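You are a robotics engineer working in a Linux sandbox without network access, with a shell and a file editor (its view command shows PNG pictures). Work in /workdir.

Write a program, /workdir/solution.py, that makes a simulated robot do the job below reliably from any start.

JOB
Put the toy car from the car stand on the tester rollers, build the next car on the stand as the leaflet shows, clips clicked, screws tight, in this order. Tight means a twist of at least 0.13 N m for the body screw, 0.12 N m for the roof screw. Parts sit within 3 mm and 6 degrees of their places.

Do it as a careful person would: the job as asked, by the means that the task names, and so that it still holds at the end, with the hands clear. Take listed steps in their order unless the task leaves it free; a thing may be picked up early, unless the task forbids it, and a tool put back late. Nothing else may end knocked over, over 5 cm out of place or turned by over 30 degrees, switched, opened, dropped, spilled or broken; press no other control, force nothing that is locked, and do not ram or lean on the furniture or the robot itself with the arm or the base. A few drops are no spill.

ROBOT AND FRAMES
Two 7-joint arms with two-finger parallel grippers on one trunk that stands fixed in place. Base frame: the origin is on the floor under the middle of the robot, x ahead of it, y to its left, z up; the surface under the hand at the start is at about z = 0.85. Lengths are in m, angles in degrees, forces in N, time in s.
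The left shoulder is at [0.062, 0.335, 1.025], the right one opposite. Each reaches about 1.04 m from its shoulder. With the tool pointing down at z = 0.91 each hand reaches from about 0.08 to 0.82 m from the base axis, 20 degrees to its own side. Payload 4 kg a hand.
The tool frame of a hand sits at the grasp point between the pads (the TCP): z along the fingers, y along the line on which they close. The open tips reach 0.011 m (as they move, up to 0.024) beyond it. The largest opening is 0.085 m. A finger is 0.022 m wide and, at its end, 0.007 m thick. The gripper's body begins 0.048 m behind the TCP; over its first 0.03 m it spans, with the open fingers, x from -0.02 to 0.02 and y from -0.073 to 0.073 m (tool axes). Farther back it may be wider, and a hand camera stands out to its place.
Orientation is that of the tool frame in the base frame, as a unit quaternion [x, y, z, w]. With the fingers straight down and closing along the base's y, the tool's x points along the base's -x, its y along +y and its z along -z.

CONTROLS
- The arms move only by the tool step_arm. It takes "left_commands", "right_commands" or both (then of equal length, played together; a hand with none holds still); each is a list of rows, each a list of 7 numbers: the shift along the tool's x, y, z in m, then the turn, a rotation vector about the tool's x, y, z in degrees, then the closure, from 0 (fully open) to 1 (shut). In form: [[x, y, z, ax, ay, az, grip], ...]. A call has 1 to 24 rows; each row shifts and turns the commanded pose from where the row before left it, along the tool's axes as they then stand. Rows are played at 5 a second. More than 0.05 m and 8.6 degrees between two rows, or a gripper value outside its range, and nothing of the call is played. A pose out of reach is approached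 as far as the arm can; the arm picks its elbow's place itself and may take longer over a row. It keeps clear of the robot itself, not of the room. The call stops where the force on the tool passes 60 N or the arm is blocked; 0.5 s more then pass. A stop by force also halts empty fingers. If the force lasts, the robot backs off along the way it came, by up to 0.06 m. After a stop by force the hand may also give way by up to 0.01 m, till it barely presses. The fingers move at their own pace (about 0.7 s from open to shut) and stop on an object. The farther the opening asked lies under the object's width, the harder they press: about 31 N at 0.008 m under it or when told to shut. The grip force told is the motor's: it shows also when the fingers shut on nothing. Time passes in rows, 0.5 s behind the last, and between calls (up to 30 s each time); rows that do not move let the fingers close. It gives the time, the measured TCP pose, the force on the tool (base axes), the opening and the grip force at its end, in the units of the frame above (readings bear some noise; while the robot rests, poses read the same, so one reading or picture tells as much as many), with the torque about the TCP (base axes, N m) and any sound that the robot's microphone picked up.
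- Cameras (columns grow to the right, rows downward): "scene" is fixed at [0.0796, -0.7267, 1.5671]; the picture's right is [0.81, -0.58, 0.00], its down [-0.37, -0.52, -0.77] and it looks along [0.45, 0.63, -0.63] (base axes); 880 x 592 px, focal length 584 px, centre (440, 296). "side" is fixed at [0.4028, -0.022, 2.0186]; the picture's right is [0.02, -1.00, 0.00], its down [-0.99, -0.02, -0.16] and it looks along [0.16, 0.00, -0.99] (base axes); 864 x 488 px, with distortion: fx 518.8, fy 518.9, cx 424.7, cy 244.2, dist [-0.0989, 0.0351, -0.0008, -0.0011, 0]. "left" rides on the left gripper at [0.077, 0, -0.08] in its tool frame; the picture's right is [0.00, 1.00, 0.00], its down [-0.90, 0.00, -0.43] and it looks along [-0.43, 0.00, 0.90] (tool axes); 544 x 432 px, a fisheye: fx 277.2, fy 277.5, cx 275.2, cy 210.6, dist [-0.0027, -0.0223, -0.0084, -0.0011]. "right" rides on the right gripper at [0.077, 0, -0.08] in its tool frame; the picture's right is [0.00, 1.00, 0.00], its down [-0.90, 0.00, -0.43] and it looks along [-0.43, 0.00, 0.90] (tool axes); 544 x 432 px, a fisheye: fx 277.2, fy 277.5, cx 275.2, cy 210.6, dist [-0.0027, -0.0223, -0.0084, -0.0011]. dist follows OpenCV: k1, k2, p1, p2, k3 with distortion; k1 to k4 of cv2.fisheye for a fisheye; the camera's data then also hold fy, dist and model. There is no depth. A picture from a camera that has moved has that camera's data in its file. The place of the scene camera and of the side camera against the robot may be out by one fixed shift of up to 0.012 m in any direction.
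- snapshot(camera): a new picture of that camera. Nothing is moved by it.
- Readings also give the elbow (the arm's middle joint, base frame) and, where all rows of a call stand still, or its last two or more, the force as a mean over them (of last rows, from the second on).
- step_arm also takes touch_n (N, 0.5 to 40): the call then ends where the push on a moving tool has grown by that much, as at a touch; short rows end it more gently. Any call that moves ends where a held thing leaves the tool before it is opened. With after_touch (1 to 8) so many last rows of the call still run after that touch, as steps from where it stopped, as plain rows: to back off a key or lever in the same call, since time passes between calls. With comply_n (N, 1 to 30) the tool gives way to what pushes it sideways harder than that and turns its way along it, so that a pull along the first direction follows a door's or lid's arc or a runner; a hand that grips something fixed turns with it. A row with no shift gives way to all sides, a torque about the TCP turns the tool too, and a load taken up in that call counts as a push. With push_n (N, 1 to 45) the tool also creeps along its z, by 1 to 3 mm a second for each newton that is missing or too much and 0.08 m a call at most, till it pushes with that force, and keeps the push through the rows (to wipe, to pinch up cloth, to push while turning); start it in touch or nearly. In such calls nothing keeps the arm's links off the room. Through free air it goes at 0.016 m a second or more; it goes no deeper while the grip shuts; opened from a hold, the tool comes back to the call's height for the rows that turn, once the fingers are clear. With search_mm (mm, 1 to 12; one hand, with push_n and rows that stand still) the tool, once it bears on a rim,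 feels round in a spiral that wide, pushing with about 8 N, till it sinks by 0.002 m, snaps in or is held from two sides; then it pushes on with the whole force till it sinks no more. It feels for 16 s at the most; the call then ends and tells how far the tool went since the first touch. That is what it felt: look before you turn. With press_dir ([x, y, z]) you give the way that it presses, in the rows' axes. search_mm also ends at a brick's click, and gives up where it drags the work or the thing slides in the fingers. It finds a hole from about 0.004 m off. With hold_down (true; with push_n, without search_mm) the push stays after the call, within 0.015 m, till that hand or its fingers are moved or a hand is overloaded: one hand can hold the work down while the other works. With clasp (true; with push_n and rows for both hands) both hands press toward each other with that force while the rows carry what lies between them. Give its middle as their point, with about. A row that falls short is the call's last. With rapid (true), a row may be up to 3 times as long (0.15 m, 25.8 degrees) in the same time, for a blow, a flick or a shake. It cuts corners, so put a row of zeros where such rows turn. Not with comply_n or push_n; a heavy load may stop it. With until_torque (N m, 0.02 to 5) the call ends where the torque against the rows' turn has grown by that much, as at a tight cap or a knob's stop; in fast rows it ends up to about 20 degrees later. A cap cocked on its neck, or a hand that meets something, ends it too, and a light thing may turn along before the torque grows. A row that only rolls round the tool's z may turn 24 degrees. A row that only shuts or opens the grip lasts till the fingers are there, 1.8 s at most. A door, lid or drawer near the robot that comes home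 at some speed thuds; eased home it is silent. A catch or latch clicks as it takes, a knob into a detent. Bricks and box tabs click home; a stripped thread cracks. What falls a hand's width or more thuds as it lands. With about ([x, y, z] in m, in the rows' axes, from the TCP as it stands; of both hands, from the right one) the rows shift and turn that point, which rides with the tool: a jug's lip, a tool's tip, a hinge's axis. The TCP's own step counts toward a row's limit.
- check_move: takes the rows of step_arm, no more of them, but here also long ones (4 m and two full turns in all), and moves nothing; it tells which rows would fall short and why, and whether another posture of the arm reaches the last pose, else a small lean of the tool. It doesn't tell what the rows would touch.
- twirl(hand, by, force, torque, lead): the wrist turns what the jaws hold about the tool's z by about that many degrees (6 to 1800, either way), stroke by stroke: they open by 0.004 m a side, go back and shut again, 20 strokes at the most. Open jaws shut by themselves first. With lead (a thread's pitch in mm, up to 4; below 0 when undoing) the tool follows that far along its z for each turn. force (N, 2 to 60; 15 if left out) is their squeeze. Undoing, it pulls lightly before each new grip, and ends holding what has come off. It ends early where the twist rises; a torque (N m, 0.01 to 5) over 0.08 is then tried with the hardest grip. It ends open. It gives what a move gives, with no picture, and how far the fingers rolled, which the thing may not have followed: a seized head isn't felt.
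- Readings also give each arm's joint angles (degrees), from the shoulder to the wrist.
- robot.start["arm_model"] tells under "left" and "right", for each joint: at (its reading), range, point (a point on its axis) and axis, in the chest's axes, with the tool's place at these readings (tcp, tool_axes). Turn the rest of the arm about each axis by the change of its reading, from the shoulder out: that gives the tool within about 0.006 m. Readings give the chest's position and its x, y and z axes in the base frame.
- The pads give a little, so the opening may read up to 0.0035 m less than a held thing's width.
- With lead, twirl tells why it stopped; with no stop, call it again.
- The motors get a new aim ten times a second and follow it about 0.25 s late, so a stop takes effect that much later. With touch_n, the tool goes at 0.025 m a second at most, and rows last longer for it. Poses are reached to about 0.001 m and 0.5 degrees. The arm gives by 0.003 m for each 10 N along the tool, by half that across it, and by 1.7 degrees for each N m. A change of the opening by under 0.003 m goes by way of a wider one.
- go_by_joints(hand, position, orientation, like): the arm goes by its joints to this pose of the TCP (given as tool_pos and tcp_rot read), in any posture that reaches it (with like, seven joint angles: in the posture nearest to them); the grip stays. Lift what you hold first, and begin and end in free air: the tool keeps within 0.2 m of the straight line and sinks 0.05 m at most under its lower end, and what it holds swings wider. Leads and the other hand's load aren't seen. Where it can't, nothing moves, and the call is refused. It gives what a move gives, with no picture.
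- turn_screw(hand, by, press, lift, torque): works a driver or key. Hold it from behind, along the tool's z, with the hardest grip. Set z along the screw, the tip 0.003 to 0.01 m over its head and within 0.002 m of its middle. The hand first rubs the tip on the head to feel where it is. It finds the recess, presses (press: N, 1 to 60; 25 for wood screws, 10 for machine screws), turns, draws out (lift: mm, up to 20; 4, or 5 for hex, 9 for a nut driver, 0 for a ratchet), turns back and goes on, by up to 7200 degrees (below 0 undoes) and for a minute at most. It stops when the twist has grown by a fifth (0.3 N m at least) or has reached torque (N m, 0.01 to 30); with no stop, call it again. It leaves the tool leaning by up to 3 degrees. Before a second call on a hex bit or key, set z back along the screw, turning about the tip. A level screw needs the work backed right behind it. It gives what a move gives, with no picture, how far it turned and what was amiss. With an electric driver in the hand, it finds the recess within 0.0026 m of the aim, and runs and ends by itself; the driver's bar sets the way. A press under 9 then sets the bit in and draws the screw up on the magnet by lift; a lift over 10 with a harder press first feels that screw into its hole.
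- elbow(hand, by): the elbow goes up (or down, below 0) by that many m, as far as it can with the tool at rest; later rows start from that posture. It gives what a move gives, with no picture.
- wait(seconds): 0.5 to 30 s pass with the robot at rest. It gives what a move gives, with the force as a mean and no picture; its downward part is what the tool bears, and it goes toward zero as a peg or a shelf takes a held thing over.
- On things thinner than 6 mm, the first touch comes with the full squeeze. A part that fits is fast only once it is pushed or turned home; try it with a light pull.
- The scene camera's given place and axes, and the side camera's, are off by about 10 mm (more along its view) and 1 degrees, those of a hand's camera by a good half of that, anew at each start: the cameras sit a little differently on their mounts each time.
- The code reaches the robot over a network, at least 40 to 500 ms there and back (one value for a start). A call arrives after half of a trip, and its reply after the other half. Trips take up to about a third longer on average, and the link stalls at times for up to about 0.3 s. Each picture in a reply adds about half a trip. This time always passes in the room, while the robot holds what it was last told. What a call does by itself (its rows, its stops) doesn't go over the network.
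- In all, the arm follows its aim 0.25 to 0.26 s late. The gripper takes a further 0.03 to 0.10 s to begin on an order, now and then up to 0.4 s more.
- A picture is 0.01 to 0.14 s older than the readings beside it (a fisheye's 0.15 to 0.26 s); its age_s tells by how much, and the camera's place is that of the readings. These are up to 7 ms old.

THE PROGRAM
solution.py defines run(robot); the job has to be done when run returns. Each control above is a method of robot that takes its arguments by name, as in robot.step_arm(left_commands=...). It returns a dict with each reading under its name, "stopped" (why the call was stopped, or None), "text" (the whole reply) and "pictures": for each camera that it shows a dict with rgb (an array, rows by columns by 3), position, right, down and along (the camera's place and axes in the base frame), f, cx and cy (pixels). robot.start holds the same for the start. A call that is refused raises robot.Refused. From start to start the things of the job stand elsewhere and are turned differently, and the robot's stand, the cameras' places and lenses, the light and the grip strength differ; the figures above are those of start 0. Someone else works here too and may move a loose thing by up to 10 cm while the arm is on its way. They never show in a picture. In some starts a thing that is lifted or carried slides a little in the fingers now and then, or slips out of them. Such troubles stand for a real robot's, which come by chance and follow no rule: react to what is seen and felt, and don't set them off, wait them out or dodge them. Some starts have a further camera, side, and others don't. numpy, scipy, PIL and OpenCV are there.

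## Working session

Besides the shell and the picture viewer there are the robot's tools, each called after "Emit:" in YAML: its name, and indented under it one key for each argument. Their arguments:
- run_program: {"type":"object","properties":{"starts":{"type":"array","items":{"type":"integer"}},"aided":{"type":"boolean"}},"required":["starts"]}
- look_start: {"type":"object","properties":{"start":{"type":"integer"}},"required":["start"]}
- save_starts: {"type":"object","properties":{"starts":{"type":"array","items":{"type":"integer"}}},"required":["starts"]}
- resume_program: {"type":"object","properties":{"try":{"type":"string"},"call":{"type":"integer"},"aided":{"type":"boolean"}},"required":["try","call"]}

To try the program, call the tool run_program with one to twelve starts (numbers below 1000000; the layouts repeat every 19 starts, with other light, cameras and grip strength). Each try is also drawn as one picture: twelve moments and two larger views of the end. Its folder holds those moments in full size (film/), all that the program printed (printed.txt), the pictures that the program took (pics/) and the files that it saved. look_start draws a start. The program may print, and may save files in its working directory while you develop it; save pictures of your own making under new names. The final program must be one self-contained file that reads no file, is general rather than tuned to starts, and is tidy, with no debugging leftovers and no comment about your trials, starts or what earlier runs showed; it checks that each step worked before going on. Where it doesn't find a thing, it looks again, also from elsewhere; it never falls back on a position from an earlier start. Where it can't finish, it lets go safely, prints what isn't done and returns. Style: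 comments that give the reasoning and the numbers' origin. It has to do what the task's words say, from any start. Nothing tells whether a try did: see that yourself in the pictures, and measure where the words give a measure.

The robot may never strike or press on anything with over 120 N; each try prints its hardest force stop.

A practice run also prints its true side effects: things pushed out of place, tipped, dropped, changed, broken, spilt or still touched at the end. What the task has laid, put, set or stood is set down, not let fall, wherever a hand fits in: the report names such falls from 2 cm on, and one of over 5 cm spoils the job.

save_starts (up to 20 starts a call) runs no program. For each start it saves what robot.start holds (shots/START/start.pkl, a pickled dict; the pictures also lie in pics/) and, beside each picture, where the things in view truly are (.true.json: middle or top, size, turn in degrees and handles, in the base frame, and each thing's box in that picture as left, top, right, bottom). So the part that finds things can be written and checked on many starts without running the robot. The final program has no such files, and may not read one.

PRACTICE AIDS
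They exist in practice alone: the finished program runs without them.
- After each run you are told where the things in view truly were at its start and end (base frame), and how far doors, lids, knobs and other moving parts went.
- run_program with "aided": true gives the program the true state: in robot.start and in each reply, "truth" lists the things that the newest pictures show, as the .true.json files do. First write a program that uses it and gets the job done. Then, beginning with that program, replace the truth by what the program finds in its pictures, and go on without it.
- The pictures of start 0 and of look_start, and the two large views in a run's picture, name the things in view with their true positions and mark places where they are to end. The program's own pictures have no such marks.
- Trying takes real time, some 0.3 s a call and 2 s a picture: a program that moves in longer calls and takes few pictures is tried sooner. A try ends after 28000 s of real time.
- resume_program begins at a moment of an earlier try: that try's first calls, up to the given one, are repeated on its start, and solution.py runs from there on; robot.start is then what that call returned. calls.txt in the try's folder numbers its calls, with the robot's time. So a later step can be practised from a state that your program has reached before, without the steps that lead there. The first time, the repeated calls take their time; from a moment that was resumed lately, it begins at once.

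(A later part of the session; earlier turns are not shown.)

```bash
cd /workdir; cat dev/src/70_job.py; cat dev/hook2.py; cat dev/cover.py
```

```text
# ----------------------------------------------------------------------------
# The job: each part is located, picked, put in its place and checked.
# ----------------------------------------------------------------------------

ATTEMPTS = 8  # for each part; setting it down to take it anew counts as one
PECKS = (2, 4, 4, 4)  # how often a part is lowered onto its place after each look
CRAMPED = 100  # the added cost of a grasp in which a finger may brush something
TIGHT = 0.17  # N m; the job asks for 0.13, and the wrist's reading is noisy by about 0.03


def next_peck(misses, play):
    """Where to lower a part next: near its place as seen, but not where it has already caught."""
    spots = level_grid(square((0, 0), 4), 0.25).reshape(-1, 2)
    odds = 1 / (1 + (spots ** 2).sum(1))
    for miss in misses:
        odds *= 1 - 0.95 * np.exp(-((spots - miss / play) ** 2).sum(1))
    return spots[odds.argmax()] * play


class Move:
    """One carry: arm takes the part, lying at start, with grasp and brings it to end."""

    def __init__(self, cost, arm, grasp, start, end):
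        self.cost, self.arm, self.grasp, self.start, self.end = cost, arm, grasp, start, end
        self.final = False  # whether end is the part's place


class Job(Bench):
    def __init__(self, robot):
        super().__init__(robot)
        self.chassis, self.roof = self.parts[1], self.parts[-1].base
        self.origin = None  # where the part in hand was picked

    # Planning

    def stance(self, arm, part, grasp, pose, opening, points):
        """The best way for a hand to hold the part at a pose, as (cost, twin of the pose), or None."""
        floor = min(part.shape.lowest(pose), BENCH + 4 * MM)  # the tray's floor is 4 mm thick
        solids = hand_solid(grasp.width), hand_solid(opening)
        options = []
        for twin in part.kind.twins(pose):
            tool = twin @ inverse(grasp.hold)
            # Over 62 degrees of lean the wrist would lie on the bench.
            if (tool[2, 2] > -0.47 or solids[0].lowest(tool) < floor + 0.5 * MM
                    or not (arm.reaches(tool) and arm.extends_to(raised(tool, 0.045)))):
                continue
            gap = min(solid.gap(tool, points, 8 * MM) for solid in solids)
            if gap > -2.5 * MM:
                bumps = (solids[1].distance(apply(inverse(tool), part.bumps)) < MM).sum()
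                cost = 8 - gap / MM + 4 * bumps + abs(arm.roll(tool) - 180) / 100
                options.append((cost + CRAMPED * (gap < 0.3 * MM), twin))
        return min(options, key=first, default=None)

    def carry(self, part, start, end, points):
        """The best single move from one pose to another, or None."""
        best = None
        for grasp, arm in itertools.product(sorted(part.grasps, key=lambda grasp: grasp.cost), self.arms):
            if best and best.cost < grasp.cost:
                break
            taking = self.stance(arm, part, grasp, start, grasp.opening, points)
            leaving = taking and self.stance(arm, part, grasp, end, grasp.width + part.leeway, points)
            if leaving and (not best or grasp.cost + taking[0] + leaving[0] < best.cost):
                best = Move(grasp.cost + taking[0] + leaving[0], arm, grasp, taking[1], leaving[1])
        return best

    def moves(self, part):
        """The move to the part's place; then those to a free spot, upright if it can be, from which that gets easier."""
        points = self.obstacles(part)
        move = self.carry(part, part.pose, part.goal, points) if upright(part.pose) else None
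        if move:
            move.final = True
            yield move
        spots = self.free_spots(part)
        for rest in part.kind.rests:
            if tilt_of(rest) > tilt_of(part.pose) + 30:
                continue
            for pose in self.places(part, rest, spots):
                move = self.carry(part, part.pose, pose, points)
                goals = [part.goal] if upright(rest) else self.places(part, part.kind.rests[0], [pose[:2, 3]])
                onward = (self.carry(part, pose, goal, points) for goal in goals)
                if move and any(later and later.cost < CRAMPED for later in onward):
                    yield move

    def places(self, part, rest, spots):
        """Poses in which the part can be set down, lying as in rest."""
        rests = [pose for pose in part.rests if abs(tilt_of(pose) - tilt_of(rest)) < 5]
        if rests:
            return [self.tray @ pose for pose in rests if self.tray is not None]
        return [shifted(pose, [*spot, BENCH]) for spot in spots for pose in part.kind.turned(rest, 45)]

    def plan(self, part):
        """The first move with room for the fingers; failing that, the least cramped one."""
        cramped = []
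        for move in self.moves(part):
            if move.cost < CRAMPED:
                return move
            cramped.append(move)
        if not cramped:
            raise Trouble("no hand can get at it")
        return min(cramped, key=lambda move: move.cost)

    # Picking and setting down

    def pick(self, part, move, views, score):
        arm, grasp = move.arm, move.grasp
        arm.set_opening(grasp.opening * MM)
        tool = move.start @ inverse(grasp.hold)
        above = apply(move.start, part.shape.corners)[:, 2].max() - hand_solid(grasp.opening).lowest(tool) + 4 * MM
        view = self.look_from(arm, raised(tool, above + 0.012))
        tool = self.confirm(part, move.start, view, views, score) @ inverse(grasp.hold)
        arm.settle(raised(tool, above))
        if arm.feel(above, 5, 0.003):
            # The tips swing down a little as they close.
            arm.rise(1.5 * MM)
            if arm.tool[2, 3] > tool[2, 3] + 4 * MM:
                tips = [(x, side * (grasp.opening / 2 + 3), finger_reach(grasp.opening * MM) / MM + 1)
                        for x in (-8, 0, 8) for side in (-1, 1)]
                part.bumps = np.vstack([part.bumps, apply(arm.tool, np.array(tips) * MM)])
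                raise Trouble("a finger came down on something")
        arm.open_to(0)
        if arm.width < 2 * MM or abs(arm.width / MM - grasp.width) > 5:
            arm.open_to(grasp.opening * MM)
            raise Trouble("the fingers did not close on it")
        # Closing centres and aligns the part between the pads; along them it stays where it was.
        along = (inverse(arm.tool) @ tool)[:3, 3] * [1, 0, 1]
        arm.load, arm.hold, arm.gripped = part, frame(along) @ grasp.hold, arm.width
        self.origin = part.pose = arm.tool @ arm.hold
        part.bumps = part.bumps[:0]

    def confirm(self, part, pose, view, views, score):
        """Check in the last view before the grasp that the part still lies at pose, and refine that."""
        kind, others = part.kind, self.known(part)
        tilt = kind.tilt if upright(pose) else 3
        seen, quality = fit(kind.shape, pose, [view], (3, 3, 0.3, tilt, tilt, 5), (4, 3, 2), others)
        moved = np.linalg.norm(apply(seen, kind.shape.middle) - apply(pose, kind.shape.middle))
        if moved > 3 * MM or quality * colour_match(kind, seen, [view], others) < 0.4 * score:
            # A pose that a second search has borne out is not doubted again.
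            if part.doubted is None or flat_distance(part.doubted[:3, 3], pose[:3, 3]) > 3 * MM:
                part.doubted = pose
                raise Trouble("it is no longer where it was seen")
        return fit(kind.shape, pose, [view, *views], (2, 2, 0.5, tilt, tilt, 3), (2, 2), others)[0]

    def release(self, arm):
        part, arm.load = arm.load, None
        part.pose = arm.tool @ arm.hold
        arm.open_to(arm.width + part.leeway * MM)
        arm.rise(0.045, rest=True)

    def set_down(self, arm, pose):
        self.travel(arm, raised(pose @ inverse(arm.hold), 0.02))
        if not arm.feel(0.035, 3, 0.002):
            raise Trouble("there was nothing to set it on")
        self.release(arm)

    # Fitting

    def track(self, views, held=(), jolted=False):
        """The new car creeps on its stand under each push; a jolt may turn it by all its play, 7 degrees."""
        built = [part for part in self.parts[1:] if part.fixed]
        if self.roof.base in built:
            built = built[built.index(self.roof.base):]  # the body hides the rest
        if built:
            car = Group([(part.shape, inverse(self.chassis.pose) @ part.pose) for part in built])
            turned = (slide(car, self.chassis.pose @ frame(yaw=yaw), views, (3, 6, 0), held) for yaw in range(-9, 10, 3))
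            fits = [fit(car, pose, views, (2, 2, 0.1, 0.05, 0.05, 1.5), (4, 3, 2, 2), held)
                    for pose in (self.chassis.pose, *(turned if jolted else ()))]
            self.move_car(max(fits, key=second)[0])

    def look_at_car(self):
        pose = self.chassis.pose
        self.track(self.looks_at(apply(pose, (0, 0.01, 0.03)), yaw_of(pose) + np.array([60, 240]), 0.18, (25, 10, 40)),
                   jolted=True)

    def move_car(self, pose):
        """Note that the chassis, with all that is on it, now stands at pose."""
        shift = levelled(pose, 0) @ inverse(levelled(self.chassis.pose, 0))
        for part in self.parts[1:]:
            if part.fixed:
                part.pose = shift @ part.pose

    def follow_slip(self, arm, view):
        """A part may slide down between the pads on its way, by as much as they reach under its top."""
        shape, pose = arm.load.shape, view.tool @ arm.hold
        depth = apply(pose, shape.corners)[:, 2].max() - hand_solid(round(arm.width / MM)).lowest(view.tool)
        drop = sag(shape, pose, view, min(depth - MM, 9 * MM))
        if drop > 1.2 * MM:
            arm.hold = inverse(view.tool) @ raised(pose, -drop)

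    def press_in(self, arm, part):
        """Lower the part until it bears. Returns whether it has gone home."""
        touched = arm.feel(part.entry + 0.02, part.push, 0.0015)
        high = (arm.tool @ arm.hold)[2, 3] - part.goal[2, 3]
        if not part.clips:
            return touched and high < part.missed
        if "snap" not in arm.heard and high < part.missed:
            arm.feel(0.012, 25, 0.001)
        part.clicked = "snap" in arm.heard
        return part.clicked

    def insert(self, part, move):
        arm, base = move.arm, part.base
        place = inverse(base.pose) @ move.end

        def tool_over(height, aside=(0, 0)):
            return raised(base.pose @ frame([*aside, 0]) @ place @ inverse(arm.hold), part.entry + height)

        arm.heard, misses = "", []
        self.travel(arm, tool_over(0.014), rest=True)
        for pecks in PECKS:
            view = arm.look()
            self.follow_slip(arm, view)
            self.track([view], [(part.shape, view.tool @ arm.hold)])
            for _ in range(pecks):
                arm.settle(tool_over(3 * MM, next_peck(misses, part.play)), 0.4 * MM)
                if self.press_in(arm, part):
                    self.release(arm)
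                    part.pose = base.pose @ place
                    return self.check_place(part, arm.look())
                misses.append((inverse(base.pose) @ arm.tool @ arm.hold - place)[:2, 3])
                arm.rise(max(3 * MM, tool_over(3 * MM)[2, 3] - arm.tool[2, 3]))
            arm.move(tool_over(0.014), step=0.015, rest=True)
        raise Trouble("it did not go in")

    def check_place(self, part, view):
        """Mark the part as fixed if the view shows it in its place."""
        others = self.known(part)
        pose, quality = fit(part.shape, part.pose, [view], (3, 3, 0.1, 0.05, 0.05, 4), (4, 3, 2, 2), others)
        if quality * colour_match(part.kind, pose, [view], others) < 0.1:
            raise Trouble("it is not to be seen in its place")
        if part.base not in self.parts:
            part.pose = pose
        part.fixed = True
        self.track([view])

    def tighten(self, screw):
        """Run a screw down in quick, light strokes, then pull it tight with twirl."""
        arm, sweep, expected = self.left, screw.sweep, THREAD / PITCH * 360
        # The tips stand 22 mm over the screw's foot once it is home, which leaves them 6 mm of its head.
        point = screw.goal[:3, 3] + UP * ((22 - THREAD) * MM + finger_reach(15 * MM))
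        middle, start = (hand_pose(point, yaw_of(screw.goal) + 270 + back) for back in (0, sweep))
        arm.set_opening(0.026)
        self.travel(arm, raised(middle, 0.02))
        arm.settle(raised(middle, 0.014))
        if arm.feel(0.014, 5, 0.003):
            raise Trouble("a finger came down on something")
        arm.set_opening(0.02)
        arm.move(start)
        arm.heard, turned = "", 0
        # Asked for 3 mm under the head's width, the pads slip long before the thread could strip.
        while turned < 1.5 * expected and (stroke := arm.ratchet(2 * sweep, 0.012, 0.08)):
            turned += stroke
        for _ in range(int(max(expected - turned, 360) / sweep)):
            arm.move(start)
            stopped = arm.call("twirl", hand=arm.side, by=2 * sweep, force=15, torque=TIGHT, lead=PITCH)["stopped"]
            arm.aim = arm.tool
            arm.set_opening(max(arm.width, 0.02))
            if stopped:
                break
        arm.move(middle)
        arm.rise(0.045, rest=True)
        screw.pose = raised(screw.goal, -THREAD * MM)
        self.track([arm.look()], jolted=True)
        if "crack" in arm.heard or "rose to the torque" not in str(stopped):
            raise Trouble("it did not get tight")

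    def straighten(self):
        """Tightening turns the car within the stand's play: if it shows, take it by the roof and centre it."""
        arm, chassis = self.left, self.chassis
        grasp = Grasp((0, 0, 1.5), 270, 0, 56, 70)
        if chassis.misplacement(chassis.goal) > 0.5:
            tool = self.roof.pose @ inverse(grasp.hold)
            arm.set_opening(grasp.opening * MM)
            self.travel(arm, raised(tool, 0.02))
            arm.feel(0.02, 5, 0.003)
            arm.open_to(0)
            arm.move(chassis.goal @ inverse(chassis.pose) @ tool, step=0.001)
            arm.open_to(grasp.opening * MM)
            arm.rise(0.045, rest=True)
            self.move_car(chassis.goal)
            self.track([arm.look()], jolted=True)
        return chassis.misplacement(chassis.goal) <= 0.5

    # The whole job

    def let_go(self, arm):
        """After trouble: put back what the hand still holds, and lift it clear."""
        with contextlib.suppress(Trouble):
            if arm.holding:
                self.set_down(arm, self.origin)
        with contextlib.suppress(Trouble):
            if arm.holding:
                # There is no way back: set it on whatever is under it.
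                arm.feel(arm.aim[2, 3] - BENCH, 3, 0.004)
                self.release(arm)
        with contextlib.suppress(Trouble):
            if arm.load:
                part, arm.load, lost = arm.load, None, arm.tool @ arm.hold
                fell_back = flat_distance(lost[:3, 3], self.origin[:3, 3]) < 0.015
                part.pose = self.origin if fell_back else levelled(lost, BENCH)
                arm.open_to(arm.width + 0.01)
            if arm.aim[2, 3] < 1.0:
                arm.move(arm.drawn_in(raised(arm.aim, 0.04)), step=0.015)

    def bring(self, part):
        """One attempt to get a part to its place; it may end at a free spot on the way there."""
        if self.driver.pose is None or part.base.pose is None:
            return self.survey()
        views, score = self.locate(part)
        if part.misplacement(part.goal) < 1 and part.clicked == part.clips:
            part.fixed = True
            return
        move = self.plan(part)
        self.pick(part, move, views, score)
        if move.final:
            self.insert(part, move)
        else:
            self.set_down(move.arm, move.end)

    def mount(self, part):
        """Returns whether the part is now fast in its place."""
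        if part.upset and self.chassis.fixed:
            self.look_at_car()
        try:
            if not part.fixed:
                self.bring(part)
            if part.fixed and part.sweep:
                self.tighten(part)
        except Trouble:
            part.upset, part.kind = True, part.kind.but(toppled_odds=0.92)
            raise
        return part.fixed

    def park(self):
        for arm in self.arms:
            self.travel(arm, arm.park)
        return True

    def persist(self, name, step):
        """Repeat a step until it tells that it has worked. Returns whether it did."""
        for _ in range(ATTEMPTS):
            try:
                if step():
                    return True
            except Trouble as trouble:
                print(f"{name}: {trouble}")
                for arm in self.arms:
                    self.let_go(arm)
        return False

    def run(self):
        todo = [(part.name, functools.partial(self.mount, part)) for part in self.parts]
        todo.append(("centring the new car", self.straighten))
        undone = [name for name, _ in itertools.dropwhile(lambda step: self.persist(*step), todo)]
        if not self.persist("parking", self.park):
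            undone.append("parking the hands")
        print("not done: " + ", ".join(undone) if undone else "all done")


def run(robot):
    Job(robot).run()

# ---- dev hooks: logging and picture saving
import pickle, time, re, sys, traceback
np.set_printoptions(suppress=True,precision=1,linewidth=200)
LOG=open('log.txt','w');NCALL=[0];TRUTH={};T0=time.time();JOB=[None];CLK=[0]
NAMES={'old car':'toy car','ballast ring':'ballast weight','horn':'horn unit','left seat':'bucket seat','right seat':'bucket seat','body':'body shell','roof':'roof panel','front body screw':'body screw','rear body screw':'body screw'}
def log(*a): print(*a,file=LOG,flush=True)
def pp(T): return f'{T[:3,3]*1000} y{yaw_of(T):.1f}'+(f' t{tilt_of(T):.1f}' if tilt_of(T)>.25 else '')
def vs(name,shape,T):
    c=apply(T,shape.middle);xs=TRUTH.get(NAMES.get(name,name))
    if not xs: return ''
    x=min(xs,key=lambda x:np.linalg.norm(np.array(x.get('centre',x.get('top')))-c));p=np.array(x.get('centre',x.get('top')))
    return f" <true-est {(p-c)@T[:3,:3]*1000} y{wrap(x.get('yaw',0)-yaw_of(T)):.0f} t{x.get('tilt',0)}>"
_call=Arm.call
def _logged(self,control,**k):
    o=_call(self,control,**k);NCALL[0]+=1;CLK[0]=o.get('clock',CLK[0])
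    if o.get('truth'):
        t=o['truth'];t=t['things'] if isinstance(t,dict) else t;TRUTH.clear()
        for x in t: TRUTH.setdefault(x['name'],[]).append(x)
    if control=='snapshot':
        T=self.tool;pic=dict(o['pictures'][k['camera']]);J=JOB[0]
        pickle.dump(dict(pic=pic,pose=(T[:3,3],T[:3,:3]),width=self.width,mount=np.eye(4) if self.mount is None else self.mount,truth=o.get('truth'),side=self.side,
            state=J and {t.name:(t.pose,t.fixed) for t in [*J.things,J.stand]},tray=J and J.tray,load=self.load and self.load.name,hold=self.hold,by=[f.name for f in traceback.extract_stack()[-6:-2]]),open(f'v{NCALL[0]:04d}.pkl','wb'))
        log(f'#{NCALL[0]} snap');return o
    extra=' '.join(l for l in o['text'].split('\n') if not l.startswith(('left_','right_','chest','clock','left joints','right joints')))
    extra=re.sub(r'stopped in row \d+ \((left|right) hand\): the force on the tool changed by as much as was asked; the commanded pose now lies on the row.s line, as far along as the tool got','TOUCH',extra)
    lean,yaw=lean_and_yaw(self.tool);s=self.side
    log(f"#{NCALL[0]} {CLK[0]:.0f}s {s[0]}",'' if control=='step_arm' else control,{a:b for a,b in k.items() if 'commands' not in a and a!='hand'} or '',self.tool[:3,3]*1000,f'y{yaw:.1f}',lean[:2],'F',o[s+'_force'],'Tz',o[s+'_ft_torque'][2],'w',round(self.width*1000,1),o[s+'_grip_force'],
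        'J',np.round(o[s+'_joint angles']).astype(int),vs(self.load.name,self.load.shape,self.tool@self.hold) if self.load else '',extra)
    return o
Arm.call=_logged
_fit,_cm,_find,_cal,_ft,_sag=fit,colour_match,find,calibrate,find_tray,sag
def fit(shape,pose,views,*a,**k):
    T,q=_fit(shape,pose,views,*a,**k);who=sys._getframe(1).f_code.co_name
    if who=='track' or who=='<listcomp>' and sys._getframe(2).f_code.co_name=='track': pass
    if 0:
        J=JOB[0];D=inverse(J.chassis.pose)@T;p=J.roof.base if J.roof.base.fixed else J.chassis
        log(f'  TRACK q{q:.2f} moved {D[:2,3]*1000} {yaw_of(D):.1f}'+vs(p.name,p.shape,T@inverse(J.chassis.pose)@p.pose))
    elif who in('confirm','check_place'):
        name=[t.name for t in [*JOB[0].things,JOB[0].stand] if t.shape is shape][0];D=inverse(pose)@T
        log(f'  FIT {who} {name} q{q:.2f} moved {(apply(D,shape.middle)-shape.middle)*1000} r{turn_vector(D[:3,:3])}'+vs(name,shape,T))
    return T,q
def colour_match(*a):
    m=_cm(*a);who=sys._getframe(1).f_code.co_name
    if who in('confirm','check_place'): log(f'  COL {who} {m:.2f}')
    return m
def find(kind,*a,**k):
    f=_find(kind,*a,**k);name=[t.name for t in [*JOB[0].things,JOB[0].stand] if t.shape is kind.shape and t.kind.colour==kind.colour][0]
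    log('  FIND',name,kind.levels,' | '.join(f'{s:.2f} {pp(T)}' for s,T in f[:3]));return f
def find_tray(*a):
    T=_ft(*a);log('  FIND tray',None if T is None else pp(T));return T
def calibrate(v):
    M,n=_cal(v);log('  MOUNT',CAMERA[:3,:3]@M[:3,3]*1000,n);return M,n
def wrapm(cls,name,after=None,before=None):
    f=getattr(cls,name)
    def g(self,*a,**k):
        if before: before(self,*a,**k)
        r=f(self,*a,**k)
        if after: after(self,r,*a,**k)
        return r
    setattr(cls,name,g)
wrapm(Job,'run',before=lambda J:JOB.__setitem__(0,J),after=lambda J,r:log('END',CLK[0],'s real',round(time.time()-T0),'rss',__import__('resource').getrusage(0).ru_maxrss//1024))
wrapm(Job,'persist',before=lambda J,n,s:log(f'== {n} at #{NCALL[0]} {CLK[0]:.0f}s real {time.time()-T0:.0f}'))
wrapm(Job,'straighten',before=lambda J:log('  CAR',pp(inverse(J.stand.pose)@J.chassis.pose)),after=lambda J,r:log('  CAR',r,pp(inverse(J.stand.pose)@J.chassis.pose),'stand',pp(J.stand.pose)))
wrapm(Bench,'study',after=lambda J,r,p,g:log(f'  STUDY {p.name} {r[0]:.2f} {pp(r[1])} from {pp(inverse(g)@r[1])} n{len(r[2])}'+vs(p.name,p.shape,r[1])))
wrapm(Job,'plan',after=lambda J,m,p:log(f'  PLAN {m.arm.side} g{p.grasps.index(m.grasp)} c{m.cost:.1f}','final' if m.final else 'RELAY '+pp(m.end)))
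wrapm(Job,'press_in',after=lambda J,r,A,p:log(f'  PRESS {p.name} {r}',(inverse(p.goal)@A.tool@A.hold)[:3,3]*1000,A.heard))
wrapm(Job,'follow_slip',before=lambda J,A,v:(setattr(A,'h0',A.hold),log('  HOLD'+vs(A.load.name,A.load.shape,v.tool@A.hold))),after=lambda J,r,A,v:A.h0 is A.hold or log('  SLIP',pp(inverse(A.h0)@A.hold)))
def _tr(J,r,*a,**k):
    if J.chassis.fixed:
        D=inverse(J.c0)@J.chassis.pose;p=J.roof.base if J.roof.base.fixed else J.chassis
        log(f'  TRACK n{len(a[0])} moved {D[:2,3]*1000} {yaw_of(D):.1f}'+vs(p.name,p.shape,p.pose))
wrapm(Job,'track',before=lambda J,*a,**k:setattr(J,'c0',J.chassis.pose),after=_tr)
wrapm(Bench,'route',after=lambda J,w,A,g:A.load and log(f'  ROUTE {A.load.name} lift {(w[1,2]-w[0,2])*1000:.0f} low',np.round([(A.load.room.lowest(pose_at(k)@A.hold)-BENCH)*1000 for k in w[1::4]]).astype(int).tolist()))
wrapm(Arm,'unwind',before=lambda A:log('  UNWIND',A.side,A.reply[A.side+'_joint angles']))
_ti=Trouble.__init__
def _t(self,*a): _ti(self,*a);log('  TROUBLE',*a)
Trouble.__init__=_t
_run=run
def run(robot):
    try: _run(robot)
    except Exception: log(traceback.format_exc());print(traceback.format_exc()[-400:])
"""Planner coverage: random toppled poses. usage: cover.py layoutStart n partIndex..."""
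src=open('/workdir/dev/mock.py').read().split('_plan=Job.plan')[0];exec(src)
s,n=int(sys.argv[1]),int(sys.argv[2])
M=Mock(s,0);J=Job(M);M.bind(J)
for t,o in zip(J.things,M.objs): t.pose=o.pose
J.stand.pose=M.stand;J.tray=find_tray(0,0);J.overview=M.V
J.footing=cv2.convexHull(np.float32([p.pose[:2,3] for p in J.parts]));home={p:p.pose for p in J.parts}
def why(part,P,pts):
    out=[]
    for k,g in enumerate(part.grasps):
        best=None
        for tw in part.kind.twins(P):
            T=tw@inverse(g.hold)
            if T[2,2]>-.47: continue
            low=(hand_solid(g.width).lowest(T)-min(part.shape.lowest(P),BENCH+.004))*1000
            gap=min(hand_solid(w).gap(T,pts,.008) for w in(g.width,g.opening))*1000
            r=''.join(a.side[0] for a in J.arms if a.reaches(T) and a.extends_to(raised(T,.045)))
            e=(low>.5,bool(r),gap,f'g{k}:L{np.degrees(np.arccos(-T[2,2])):.0f} {r or "-"} {gap:.0f}'+('' if low>.5 else f' low{low:.1f}'))
            best=max(best,e) if best else e
        if best: out.append(best[3])
    return ' | '.join(out)
rng=np.random.default_rng(1)
for i in map(int,sys.argv[3:]):
    part=J.parts[i]
    for k,p in enumerate(J.parts): p.pose=p.goal if k<i else home[p]
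    spots=fs(J,part);J.free_spots=lambda p:spots;pts=J.obstacles(part);res=[];t0=time.time()
    while len(res)<n:
        rest=part.kind.rests[-1 if 'axle' in part.name else rng.integers(1,len(part.kind.rests))]
        a=home[part][:2,3];xy=a+rng.uniform(0,.9)*(J.stand.pose[:2,3]-a)+rng.normal(0,.025,2)
        q=apply(inverse(J.tray),[*xy,BENCH]);z=BENCH+(.004 if abs(q[0])<.093 and abs(q[1])<.245 else 0)
        P=shifted(frame(yaw=rng.uniform(0,360))@rest,[*xy,z])
        if part.shape.gap(P,pts)<.0005 or q[0]<-.135 or flat_distance(xy,J.stand.pose[:3,3])<.03 or BACK_ROW.gap(J.tray,np.array([[*xy,BENCH+.053]]))<.02: continue
        part.pose=P;chain=''
        try:
            for step in range(5):
                m=J.plan(part);chain+=('C' if m.cost>=CRAMPED else '')+m.arm.side[0]
                if m.final: break
                part.pose=m.end
            else: chain+='?'
        except Trouble: chain+='!'
        res.append(chain)
        if chain[-1] in'!?' or 'C' in chain: print('   ',chain,'tray xy',(q[:2]*1000).round(),'z',(P[:3,2]).round(1),'x',P[:3,0].round(1),f'gap {part.shape.gap(P,pts)*1000:.0f}',why(part,P,pts))
    print(part.name,f'{(time.time()-t0)/n:.0f}s',' '.join(res),flush=True)
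```

```bash
cd /workdir; cat dev/src/30_vision.py dev/src/37_finding.py
```

```text
# ----------------------------------------------------------------------------
# Pictures, and fitting a shape's edges to them.
# ----------------------------------------------------------------------------

# The hand camera's nominal place in the tool frame (its axes: right, down, along).
CAMERA = frame([0.077, 0, -0.08], turn([0, -25.5, 0]) @ turn([0, 0, 90]))


def finger_reach(width):
    """How far the tips stand beyond the TCP: 11 mm open, 24 mm shut, on a 57 mm link."""
    return 0.024 - 0.057 + np.sqrt(0.057 ** 2 - ((width - 0.012) / 2) ** 2)


def hand_shape(width):
    """The fingers and, roughly, the linkage behind them, as far as they block the view."""
    inner, tip = width / 2 / MM, finger_reach(width) / MM
    return Shape(cores=[(-12, 12, inner, inner + 14, tip - 45, tip),
                        (-12, 12, -inner - 14, -inner, tip - 45, tip),
                        (-20, 20, inner - 6, inner + 36, -70, tip - 38),
                        (-20, 20, -inner - 36, 6 - inner, -70, tip - 38),
                        (-22, 22, -75, 75, -150, -40)])


# Hue in degrees, saturation and value, each from low to high, once the light's cast is taken out.
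COLOURS = {"red": ((-10, 8), (0.33, 1), (0.3, 2)),
           "brown": ((9, 24), (0.3, 0.65), (0.08, 0.8)),
           "orange": ((15, 28), (0.5, 1), (0.3, 2)),
           "tan": ((33, 50), (0.18, 0.37), (0.15, 2)),
           "yellow": ((41, 60), (0.45, 1), (0.3, 2)),
           "green": ((128, 155), (0.33, 0.7), (0.15, 2)),
           "teal": ((175, 202), (0.28, 0.6), (0.15, 0.75)),
           "blue": ((199, 222), (0.52, 1), (0.25, 2)),
           "dark": ((-360, 360), (0, 0.3), (0, 0.37)),
           "black": ((-360, 360), (0, 0.4), (0, 0.22)),
           "white": ((-360, 360), (0, 0.12), (0.75, 2)),
           "bare": ((-360, 360), (0, 0.19), (0.42, 2)),
           "grey": ((-360, 360), (0, 0.19), (0, 2))}

FAINT_EDGE = 0.03  # contrast per pixel that stands clear of the cameras' noise


def packed(image, dtype):
    """A map of values up to 1 as integers: a survey keeps some hundreds of maps."""
    return np.round(image * np.iinfo(dtype).max).astype(dtype)


def unpacked(image):
    return image / np.float32(np.iinfo(image.dtype).max)


class View:
    """One picture of a hand's fisheye camera."""

    def __init__(self, picture, tcp, width, mount):
        # The camera's axes are told with more digits than the tool's quaternion.
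        axes = np.array([picture["right"], picture["down"], picture["along"]], float).T
        self.tool = frame(tcp, Rotation.from_matrix(axes).as_matrix() @ CAMERA[:3, :3].T)
        self.nominal = self.tool @ CAMERA
        self.focal = np.array([picture["f"], picture.get("fy", picture["f"])])
        self.centre = np.array([picture["cx"], picture["cy"]])
        self.lens = np.array(picture["dist"], float)[:4]
        self.rgb = np.array(picture["rgb"], np.uint8)[:, :, :3]
        self.size = np.array(self.rgb.shape[1::-1])
        self.hand = hand_shape(width)
        self.tone = cv2.GaussianBlur(packed(unpacked(self.rgb), np.uint16), (0, 0), 0.6)
        self.maps = {}
        self.mount(mount)

    def mount(self, error):
        """Set the camera's true place, given the error of its mount."""
        self.pose = self.nominal @ error
        self.eye = self.pose[:3, 3]

    def _bend(self, angle):
        k, square = self.lens, angle * angle
        return 1 + square * (k[0] + square * (k[1] + square * (k[2] + square * k[3])))

    def project(self, points):
        local = (points - self.eye) @ self.pose[:3, :3]
        radius = np.hypot(local[..., 0], local[..., 1]) + 1e-12
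        angle = np.minimum(np.arctan2(radius, local[..., 2]), 1.4)
        return local[..., :2] * (angle * self._bend(angle) / radius)[..., None] * self.focal + self.centre

    def local_rays(self, pixels):
        plane = (np.asarray(pixels, float) - self.centre) / self.focal
        bent = np.linalg.norm(plane, axis=-1) + 1e-12
        angle = bent
        for _ in range(6):
            angle = np.minimum(bent / self._bend(angle), 1.4)
        return np.concatenate([plane * (np.sin(angle) / bent)[..., None], np.cos(angle)[..., None]], -1)

    def on_level(self, pixels, z):
        """Where the pixels' rays meet the level z."""
        rays = self.local_rays(pixels) @ self.pose[:3, :3].T
        return self.eye + rays * ((z - self.eye[2]) / np.minimum(rays[..., 2], -0.05))[..., None]

    def in_frame(self, pixels):
        # The fisheye's image circle ends about one radian off its axis.
        return (((pixels > 3) & (pixels < self.size - 3)).all(-1)
                & (np.linalg.norm((pixels - self.centre) / self.focal, axis=-1) < 0.97))

    def sees(self, points, others=()):
        """Which points are in the picture and hidden neither by the hand nor by the others."""
        points = np.atleast_2d(points)
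        seen = self.in_frame(self.project(points))
        for shape, pose in [(self.hand, self.tool), *others]:
            back = inverse(pose)
            seen &= ~shape.hides(apply(back, self.eye), apply(back, points))
        return seen

    def edges(self, shape, pose, others=()):
        """The shape's visible edge samples: points, their pixels, and normals in the picture."""
        points, tangents = shape.edges(apply(inverse(pose), self.eye))
        points, tangents = apply(pose, points), tangents @ pose[:3, :3].T
        pixels = self.project(points)
        along = self.project(points + tangents * MM) - pixels
        scale = self.focal[0] * MM / np.linalg.norm(points - self.eye, axis=1)
        # An edge seen end-on has no direction in the picture.
        keep = self.sees(points, [(shape, pose), *others]) & (np.linalg.norm(along, axis=1) > 0.3 * scale)
        return points[keep], pixels[keep], unit(along[keep])[:, ::-1] * [1, -1]

    def read(self, image, pixels):
        grid = pixels.reshape(-1, pixels.shape[-2], 2).astype(np.float32)
        values = cv2.remap(image, grid[..., 0], grid[..., 1], cv2.INTER_LINEAR,
                           borderMode=cv2.BORDER_REPLICATE)
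        return unpacked(values).reshape(pixels.shape[:-1] + image.shape[2:])

    def clear(self):
        """1 where a pixel shows the room, 0 where it shows the hand or lies outside the image circle."""
        pixels = np.stack(np.meshgrid(*(np.arange(4, side, 8) for side in self.size)), -1)
        points = apply(self.pose, 0.2 * self.local_rays(pixels)).reshape(-1, 3)
        seen = packed(self.sees(points).reshape(pixels.shape[:2]), np.uint8)
        return cv2.resize(cv2.erode(seen, np.ones((3, 3)), borderValue=0), tuple(self.size))

    def hsv(self):
        # Most of what is in view is grey or white, which gives the cast. Burnt-out white has none.
        tone = unpacked(self.tone)
        brightest, dimmest = tone.max(2), tone.min(2)
        grey = tone[(brightest > 0.25) & (brightest < 0.95) & (dimmest > 0.75 * brightest)]
        cast = np.median(grey / grey.mean(1, keepdims=True), 0) if len(grey) else np.ones(3)
        share = np.clip((1 - dimmest) / 0.2, 0, 1)[..., None]
        hsv = cv2.cvtColor((tone / cast ** share).astype(np.float32), cv2.COLOR_RGB2HSV)
        hsv[..., 0] = wrap(hsv[..., 0] - 120) + 120
        hsv[..., 2] /= np.percentile(hsv[..., 2][self.clear > 127], 92)  # the white bench counts as 1
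        return hsv.astype(np.float16)

    def shade(self):
        """Brightness, scaled so that edges in dark and light places count alike."""
        return packed(np.sqrt(np.minimum(self.hsv[..., 2] / np.float32(4), 1), dtype=np.float32), np.uint16)

    def likeness(self, colour):
        """How well each pixel has the colour, 0 to 1."""
        if colour not in self.maps:
            low, high = np.array(COLOURS[colour], np.float32).T
            inside = np.minimum(self.hsv - low, high - self.hsv) / np.float32([6, 0.08, 0.12])
            likeness = np.clip(inside + 1, 0, 1).prod(2)
            if colour == "grey":
                # Grey and white things show only by being lighter or darker than their ground.
                shade = cv2.cvtColor(self.rgb, cv2.COLOR_RGB2GRAY)
                ratio = (shade + np.float32(20)) / (cv2.medianBlur(shade, 51) + np.float32(20))
                likeness *= cv2.dilate(np.clip(np.abs(np.log(ratio)) / 0.2, 0, 1), np.ones((2, 2)))
            self.maps[colour] = packed(likeness, np.uint8)
        return self.maps[colour]

    def edge_map(self):
        """Each pixel's edge as a vector: its clearness, at twice its normal's angle."""
        shade = np.sqrt(unpacked(self.tone))
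        across, down = (cv2.Scharr(shade, -1, *order) / 32 for order in ((1, 0), (0, 1)))
        ways = np.stack([(across ** 2 - down ** 2).sum(2), (2 * across * down).sum(2)], -1)
        power = (across ** 2 + down ** 2).sum(2, keepdims=True)
        clearness = power / (power + FAINT_EDGE ** 2)
        return packed(cv2.GaussianBlur(clearness * ways / (power + 1e-9), (0, 0), 0.7), np.int16)

    def contrast(self, pixels, normals, reach):
        """Edge strength across each sample, every half pixel out to reach."""
        steps = np.arange(-2 * reach - 1, 2 * reach + 2) / 2
        line = pixels[:, None] + steps[:, None] * normals[:, None]
        aside = normals[:, None, ::-1] * [1, -1]
        profile = sum(self.read(self.tone, line + k * aside) for k in (-1, 0, 1)) / 3
        slope = np.linalg.norm(profile[:, 2:] - profile[:, :-2], axis=2)
        # Dark parts have faint edges; scale by the local brightness, the same along a profile.
        return steps[1:-1], slope / np.sqrt(profile.mean((1, 2)) + 0.05)[:, None]


def find_edges(view, pixels, normals, reach):
    """For each sample, the offset in pixels to the best edge nearby, and how clear that is."""
    steps, strength = view.contrast(pixels, normals, reach + 1)
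    peak = (strength[:, 1:-1] >= strength[:, :-2]) & (strength[:, 1:-1] > strength[:, 2:])
    merit = peak * np.sqrt(strength[:, 1:-1]) * np.exp(-0.5 * (steps[1:-1] / (0.7 * reach)) ** 2)
    rows, best = np.arange(len(pixels)), merit.argmax(1)
    before, at, after = (strength[rows, best + k] for k in range(3))
    fraction = 0.25 * (before - after) / np.minimum(before - 2 * at + after, -1e-6)
    clear = peak[rows, best] * at ** 2 / (at ** 2 + FAINT_EDGE ** 2)
    return steps[best + 1] + np.clip(fraction, -0.25, 0.25), clear


def doubled(normals):
    """Unit vectors at twice the normals' angles, as in an edge map: an edge has no front or back."""
    return np.stack([normals[:, 0] ** 2 - normals[:, 1] ** 2, 2 * normals.prod(1)], 1)


def slide(shape, pose, views, spans, others=()):
    """The pose, shifted by up to spans (mm, along its own axes) to where most of its edges show."""
    shifts = 1.5 * MM * np.array(list(itertools.product(*(np.arange(-(span // 1.5), span // 1.5 + 1) for span in spans))))
    merit = np.zeros(len(shifts))
    for view in views:
        samples = view.edges(shape, pose, others)
        points, pixels, normals = (part[::3 if len(shifts) > 100 else 1] for part in samples)
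        if len(points) > 2:
            drift = np.stack([view.project(points + axis * MM) - pixels for axis in pose[:3, :3].T]) / MM
            edges = view.read(view.edge_map, pixels + np.tensordot(shifts, drift, 1))
            merit += np.tensordot(edges, doubled(normals), 2)
    return pose @ frame(shifts[merit.argmax()]) if merit.any() else pose


def sag(shape, pose, view, most):
    """By how much, up to most, the shape's edges show lower than its pose has them."""
    points, _, normals = view.edges(shape, pose)
    if len(points) < 10:
        return 0.0
    drops = np.arange(-1.5 * MM, most, 0.5 * MM)
    edges = view.read(view.edge_map, view.project(points - drops[:, None, None] * UP))
    return drops[np.tensordot(edges, doubled(normals), 2).argmax()]


def fit(shape, pose, views, slack, reaches=(5, 3, 2, 2), others=(), axes=np.eye(3), prior=None):
    """Refine a pose until the shape's edges lie on edges in the views.

    slack: how far it may stray from prior (default: the first pose), in mm
    along and degrees about axes. Returns the pose and the share of the
    visible edges that were found, 0 to 1.
    """
    prior = pose if prior is None else prior
    stiffness = 1 / (np.array(slack, float) * np.repeat([MM, np.pi / 180], 3)) ** 2
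    quality = 0.0
    for reach in reaches:
        middle = apply(pose, shape.middle)
        rows, offsets, weights = [], [], []
        for view in views:
            points, pixels, normals = view.edges(shape, pose, others)
            if len(points) < 3:
                continue
            shift, clear = find_edges(view, pixels, normals, reach)
            pull = np.stack([((view.project(points + axis * 1e-4) - pixels) * normals).sum(1)
                             for axis in np.eye(3)], 1) / 1e-4
            rows.append(np.hstack([pull @ axes, np.cross(points - middle, pull) @ axes]))
            offsets.append(shift)
            weights.append(clear)
        if not rows:
            return pose, 0.0
        rows, offsets, weights = np.vstack(rows), np.concatenate(offsets), np.concatenate(weights)
        strayed = np.concatenate([(middle - apply(prior, shape.middle)) @ axes,
                                  np.radians(turn_vector(pose[:3, :3] @ prior[:3, :3].T)) @ axes])
        step = np.zeros(6)
        for scale in np.array([0.8, 0.5, 0.35, 0.3]) * reach:
            # Neighbouring samples share their errors, so each counts as one pixel uncertain.
            robust = weights / (1 + ((offsets - rows @ step) / scale) ** 2) ** 2
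            step = np.linalg.solve((rows.T * robust) @ rows + np.diag(stiffness),
                                   (rows.T * robust) @ offsets - stiffness * strayed)
        spin = turn(np.degrees(axes @ step[3:]))
        pose = frame(middle + axes @ step[:3] + spin @ (pose[:3, 3] - middle), spin @ pose[:3, :3])
        quality = float(np.mean(weights * np.exp(-0.5 * ((offsets - rows @ step) / 0.8) ** 2)))
    return pose, quality


# ----------------------------------------------------------------------------
# Finding a thing: where its colour shows from all sides, how it would have to
# lie to fill that space, and whether its edges are there.
# ----------------------------------------------------------------------------

ROUND = 24  # the symmetry of a round thing: a grasp every 15 degrees is choice enough


class Kind:
    """What a thing looks like and how it may lie.

    skin: the part of it that has the colour. levels: how high over the bench
    its lowest point may be, in mm. symmetry: in how many yaws it looks the
    same. tilt: by how many degrees it may lean. rings: radii of the circles
    on its top, for things whose colour does not set them off. accent: a colour
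    and a line of points, in mm, that have it. falls: the turns, as rotation
    vectors, by which it may have toppled.
    """

    def __init__(self, shape, colour, skin=None, levels=(0, 5), symmetry=1, tilt=0.1, rings=(),
                 accent=None, falls=()):
        self.shape, self.colour, self.levels, self.symmetry = shape, colour, levels, symmetry
        self.tilt, self.rings, self.accent = tilt, rings, accent
        skin = skin or shape
        self.centre, self.cell = skin.middle, max(1.5 * MM, skin.radius / 24)
        self.skin = skin.filling(max(skin.radius / 5, 5 * MM), 1.5 * MM)
        # Points around the skin, where its colour has to end.
        reach = 6 * self.cell
        around = np.random.default_rng(0).uniform(skin.low - reach, skin.high + reach, (2000, 3))
        self.halo = around[np.abs(skin.distance(around) - 4 * self.cell) < 2 * self.cell][:400]
        self.large = shape.radius > 0.04
        # Few things lie toppled, and with so many more poses to choose from one fits by chance.
        self.toppled_odds = 0.8
        self.rests = [self.resting(turn(vector)) for vector in [(0, 0, 0), *falls]]

    def resting(self, rot):
        """The pose with this orientation that has the skin over the origin and the lowest point at 0."""
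        centre = rot @ self.centre
        return frame([-centre[0], -centre[1], -(self.shape.corners @ rot[2]).min()], rot)

    def but(self, **changes):
        kind = copy.copy(self)
        vars(kind).update(changes)
        return kind

    def swung(self, pose, vector):
        """The pose, turned about the thing's centre by a rotation vector in its own axes."""
        return pose @ frame(self.centre, turn(vector)) @ frame(-self.centre)

    def turned(self, rest, step):
        """The resting pose in all yaws that look different."""
        return [frame(yaw=yaw) @ rest for yaw in np.arange(0, 360 / self.symmetry if upright(rest) else 360, step)]

    def pattern(self, pose):
        """Points that count for the colour and against it, with their weights."""
        skin, halo = apply(pose, self.skin), apply(pose, self.halo)
        halo = halo[halo[:, 2] > skin[:, 2].mean()]  # lower ones may lie behind the thing in every view
        weights = np.repeat([1 / len(skin), -0.6 / len(halo)], [len(skin), len(halo)])
        return np.vstack([skin, halo]), weights

    def twins(self, pose):
        """All poses that look like this one."""
        if self.symmetry == ROUND and abs(pose[2, 2]) < 0.9:
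            pose = pose @ frame(yaw=-np.degrees(np.arctan2(pose[2, 0], pose[2, 1])))  # x level, as in its rest
        return [pose @ frame(yaw=360 * k / self.symmetry) for k in range(self.symmetry)]


def trust(view, points, pixels):
    """A view's say about points: none where the hand hides them, more where they are near."""
    return view.read(view.clear, pixels) * 0.25 / np.linalg.norm(points - view.eye, axis=-1)


def consensus(views, colour, points):
    """How well the views agree that the points have the colour, 0 to 1."""
    total, weight = 0.0, 0.4  # so that one far view alone cannot be sure
    for view in views:
        pixels = view.project(points)
        say = trust(view, points, pixels)
        total, weight = total + say * view.read(view.likeness(colour), pixels), weight + say
    return total / weight


def edge_field(views, area, cell, z):
    """The edges that lie on a level, as complex numbers: clearness, and twice the normal's angle."""
    coarse = 8
    few = at_height(level_grid(area, cell * coarse), z)
    size = (few.shape[1] * coarse, few.shape[0] * coarse)
    field, clutter, weight = 0.0, 0.0, 0.5
    for view in views:
        pixels = view.project(few)
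        say = cv2.resize(trust(view, few, pixels).astype(np.float32) ** 2, size)
        shade = 2 * view.read(view.shade, cv2.resize(pixels, size))
        slope = (cv2.Scharr(shade, -1, 1, 0) + 1j * cv2.Scharr(shade, -1, 0, 1)) / 32 * MM / cell
        edge = say * slope ** 2 / (np.abs(slope) ** 2 + (0.4 * FAINT_EDGE) ** 2)
        field, clutter, weight = field + edge, clutter + np.abs(edge), weight + say
    return cv2.resize(few[..., :2], size), field / weight, clutter / weight


def best_views(views, point, count, others=()):
    """The nearest views that show the point."""
    showing = [view for view in views if view.sees(point, others)[0]]
    return sorted(showing, key=lambda view: np.linalg.norm(view.eye - point))[:count]


def summits(response, span, least):
    """The rows and columns of a map's peaks, the highest first."""
    peaks = np.argwhere((response == cv2.dilate(response, np.ones((span, span)))) & (response > least))
    return [tuple(peak) for peak in peaks[np.argsort(-response[tuple(peaks.T)])]]


def colour_spots(kind, views, area, rests):
    """Places where a patch of the kind's colour and outline stands out."""
    cell = max(2 * kind.cell, 3.5 * MM)
    grid = level_grid(area, cell)
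    heights = BENCH + np.linspace(*kind.levels, 3) * MM + apply(rests[0], kind.centre)[2]
    agreed = np.max([consensus(views, kind.colour, at_height(grid, z)) for z in heights], 0).astype(np.float32)
    agreed = cv2.GaussianBlur(agreed, (0, 0), 0.7)
    bins = (np.arange(-16, 18) - 0.5) * cell
    response = 0.0
    for rest in rests:
        for pose in kind.turned(rest, 15):
            points, weights = kind.pattern(pose)
            kernel = np.histogram2d(points[:, 1], points[:, 0], bins, weights=weights)[0]
            response = np.maximum(response, cv2.filter2D(agreed, -1, kernel, borderType=cv2.BORDER_CONSTANT))
    return [grid[peak] for peak in summits(response, 7, 0.1)]


def ring_poses(kind, views, area):
    """Poses of an upright round thing at which the circles on its top show."""
    cell = 1.25 * MM
    steps = np.arange(-11, 12) * cell / MM
    around = steps + 1j * steps[:, None]
    band = sum(np.exp(-0.5 * (np.abs(around) - radius) ** 2) / radius for radius in kind.rings)
    kernel = band / band.sum() * np.exp(2j * np.angle(around))
    levels, responses = np.arange(kind.levels[0], kind.levels[1] + 1, 4), []
    for level in levels:
        grid, field, _ = edge_field(views, area, cell, BENCH + level * MM + kind.shape.high[2])
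        responses.append(sum(cv2.filter2D(part(field), -1, part(kernel)) for part in (np.real, np.imag)))
    best = np.argmax(responses, 0)
    return [frame([*grid[peak], BENCH + levels[best[peak]] * MM])
            for peak in summits(np.max(responses, 0), 11, 0.15)]


def attitudes(kind, views, spot, rests):
    """The poses near a spot that best fill the space of the kind's colour, best first."""
    cell, play = kind.cell, np.arange(-4, 5)
    half = cell * (np.ceil(np.linalg.norm(kind.halo - kind.centre, axis=1).max() / cell) + play[-1] + 1)
    flat = level_grid(square(spot, half), cell)
    lifts = np.arange(int(np.ceil(np.ptp(kind.levels) * MM / cell)) + 1)
    heights = np.concatenate([kind.pattern(rest)[0][:, 2] for rest in rests])
    floor, corner = BENCH + kind.levels[0] * MM, np.array([-half, -half, heights.min()])
    space = np.array([consensus(views, kind.colour, at_height(flat, floor + corner[2] + k * cell))
                      for k in range(int(np.ptp(heights) / cell) + len(lifts) + 1)])
    shifts = np.array(list(itertools.product(play, play, lifts)))
    strides = np.array([1, space.shape[2], space.shape[1] * space.shape[2]])
    found = []
    for rest in rests:
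        scores, poses = [], []
        for pose in kind.turned(rest, 5 if kind.large else 15):
            points, weights = kind.pattern(pose)
            cells = np.round((points - corner) / cell).astype(int)
            filled = space.ravel()[(shifts @ strides)[:, None] + cells @ strides] @ weights
            scores.append(filled.max())
            poses.append(shifted(pose, np.array([*spot, floor]) + cell * shifts[filled.argmax()]))
        scores = np.array(scores)
        found += [(scores[k], poses[k])
                  for k in np.flatnonzero((scores >= np.roll(scores, 1)) & (scores >= np.roll(scores, -1)))]
    found.sort(key=first, reverse=True)
    return [pose for filled, pose in found[:3 + len(rests)] if filled > max(0.15, 0.75 * found[0][0])]


def colour_match(kind, pose, views, others):
    """How well the colours at a pose suit the kind, 0 to 1."""
    match = 1.0 if kind.rings else np.sqrt(consensus(views, kind.colour, apply(pose, kind.skin)).mean())
    if kind.accent:
        colour, points = kind.accent[0], apply(pose, np.array(kind.accent[1]) * MM)
        votes = [view.read(view.likeness(colour), view.project(points))[view.sees(points, [(kind.shape, pose), *others])]
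                 for view in views]
        match *= 0.5 + 0.5 * np.concatenate([*votes, [0.5] * 5]).mean()
    return match


def refine(kind, pose, views, others=()):
    """Fit a rough pose. Returns a score from 0 to 1, for which edges and colour both count, and the pose."""
    middle = apply(pose, kind.shape.middle)
    beside = [(shape, place) for shape, place in others if flat_distance(place[:3, 3], middle) < shape.radius + 0.08]
    near = best_views(views, middle, 5, beside)
    if len(near) < 2:
        return 0.0, pose
    tilt, lift = kind.tilt if upright(pose) else 8, min(6, np.ptp(kind.levels))
    slack = (5, 5, lift + 0.05, tilt, tilt, 10)
    if kind.large:
        # Its many parallel edges trap the fit, which still gets the angles about right.
        pose, _ = fit(kind.shape, pose, near, slack, (6, 4), beside)
        pose = slide(kind.shape, pose, near, (9, 18, lift), beside)
    pose, quality = fit(kind.shape, pose, near, slack, (4, 3, 2, 2), beside)
    return quality * colour_match(kind, pose, near, beside) * (1 if upright(pose) else kind.toppled_odds), pose


def either_way(kind, best, views, others):
    """Try the poses that a fit confuses with the best one.

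    Most things look much alike from both ends, a square one from all sides.
    A toppled one may lie askew or lean on something.
    """
    pose = best[1]
    width, length, _ = kind.shape.high - kind.shape.low
    yaws = () if kind.symmetry > 1 else (90, 180, 270) if abs(width - length) < 4 * MM else (180,)
    turns = [(0, 0, yaw) for yaw in yaws]
    if not upright(pose):
        turns += [angle * axis for angle in (-15, 15) for axis in (pose[2, :3], unit(np.cross(UP, pose[2, :3])))]
    return max([best, *(refine(kind, kind.swung(pose, vector), views, others) for vector in turns)], key=first)


def leaning(kind, pose, views, others):
    """Refit an upright thing that fell or was pushed: it may have come to rest on the edge of something."""
    level = kind.swung(pose, turn_vector(pose[:3, :3].T @ turn([0, 0, yaw_of(pose)])))
    starts = [pose, *(kind.swung(level, (x, y, 0)) for x, y in ((8, 0), (-8, 0), (0, 8), (0, -8)))]
    tilted = max((refine(kind.but(tilt=8), start, views, others) for start in starts), key=first)
    plain = refine(kind, level, views, others)
    # With more freedom a fit is always a little better.
    return tilted if tilt_of(tilted[1]) > 3 and tilted[0] > 1.2 * plain[0] else plain


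def find(kind, views, area, others=()):
    """Things of this kind in the area, as (score, pose), best first. others are known (shape, pose)."""
    height = BENCH + np.mean(kind.levels) * MM + kind.centre[2]

    def vacant(spot):
        return all(shape.distance(apply(inverse(pose), [[*spot, max(height, apply(pose, shape.middle)[2])]]))[0] > 3 * MM
                   for shape, pose in others)

    groups = []
    if kind.rings:
        groups += [[pose] for pose in ring_poses(kind, views, area) if vacant(pose[:2, 3])][:10]
    rests = kind.rests[1:] if kind.rings else kind.rests
    if rests:
        for spot in list(filter(vacant, colour_spots(kind, views, area, rests)))[:12 if kind.rings else 4]:
            near = best_views(views, apply(rests[0], kind.centre) + [*spot, BENCH + kind.levels[0] * MM], 5)
            groups.append(attitudes(kind, near, spot, rests) if len(near) > 1 else [])
    found = [max((refine(kind, pose, views, others) for pose in poses), key=first) for poses in groups if poses]
    found = [either_way(kind, entry, views, others) for entry in found if entry[0] > 0.6 * max(map(first, found))]
    return distinct(kind, found, [pose for shape, pose in others if shape is kind.shape])


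def distinct(kind, found, taken=()):
    """The finds, best first, without those that lie where a better one or a taken pose does."""
    kept = [(None, pose) for pose in taken]
    for score, pose in sorted(found, key=first, reverse=True):
        if all(flat_distance(apply(pose, kind.centre), apply(other, kind.centre)) > 12 * MM for _, other in kept):
            kept.append((score, pose))
    return kept[len(taken):]


def find_tray(views, area):
    """The tray's pose, or None. It is grey on grey and full of things, but its long rim shows."""
    cell, rim = 2.5 * MM, Shape(marks=[TRAY_OUTLINE])
    grid, field, _ = edge_field(views, area, cell, BENCH + TRAY_RIM * MM)
    bins = (np.arange(-110, 112) - 0.5) * cell
    rough = []
    for yaw in np.arange(-12, 13):  # it lies along the bench's front
        points, tangents = (part @ turn([0, 0, yaw]).T for part in (rim.points, rim.tangents))
        kernels = [np.histogram2d(points[:, 1], points[:, 0], bins, weights=-part)[0] for part in doubled(tangents[:, :2]).T]
        response = sum(cv2.filter2D(part, -1, kernel, borderType=cv2.BORDER_CONSTANT)
                       for part, kernel in zip((field.real, field.imag), kernels))
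        rough.append((response.max(), frame([*grid.reshape(-1, 2)[response.argmax()], BENCH], yaw=yaw)))
    # Its fixtures tell its ends apart.
    fits = [fit(TRAY, pose @ frame(yaw=yaw), views, (3, 3, 0.05, 0.05, 0.05, 1), (5, 3, 2))
            for _, pose in sorted(rough, key=first)[-3:] for yaw in (0, 180)]
    pose, quality = max(fits, key=second)
    return pose if quality > 0.25 else None
```

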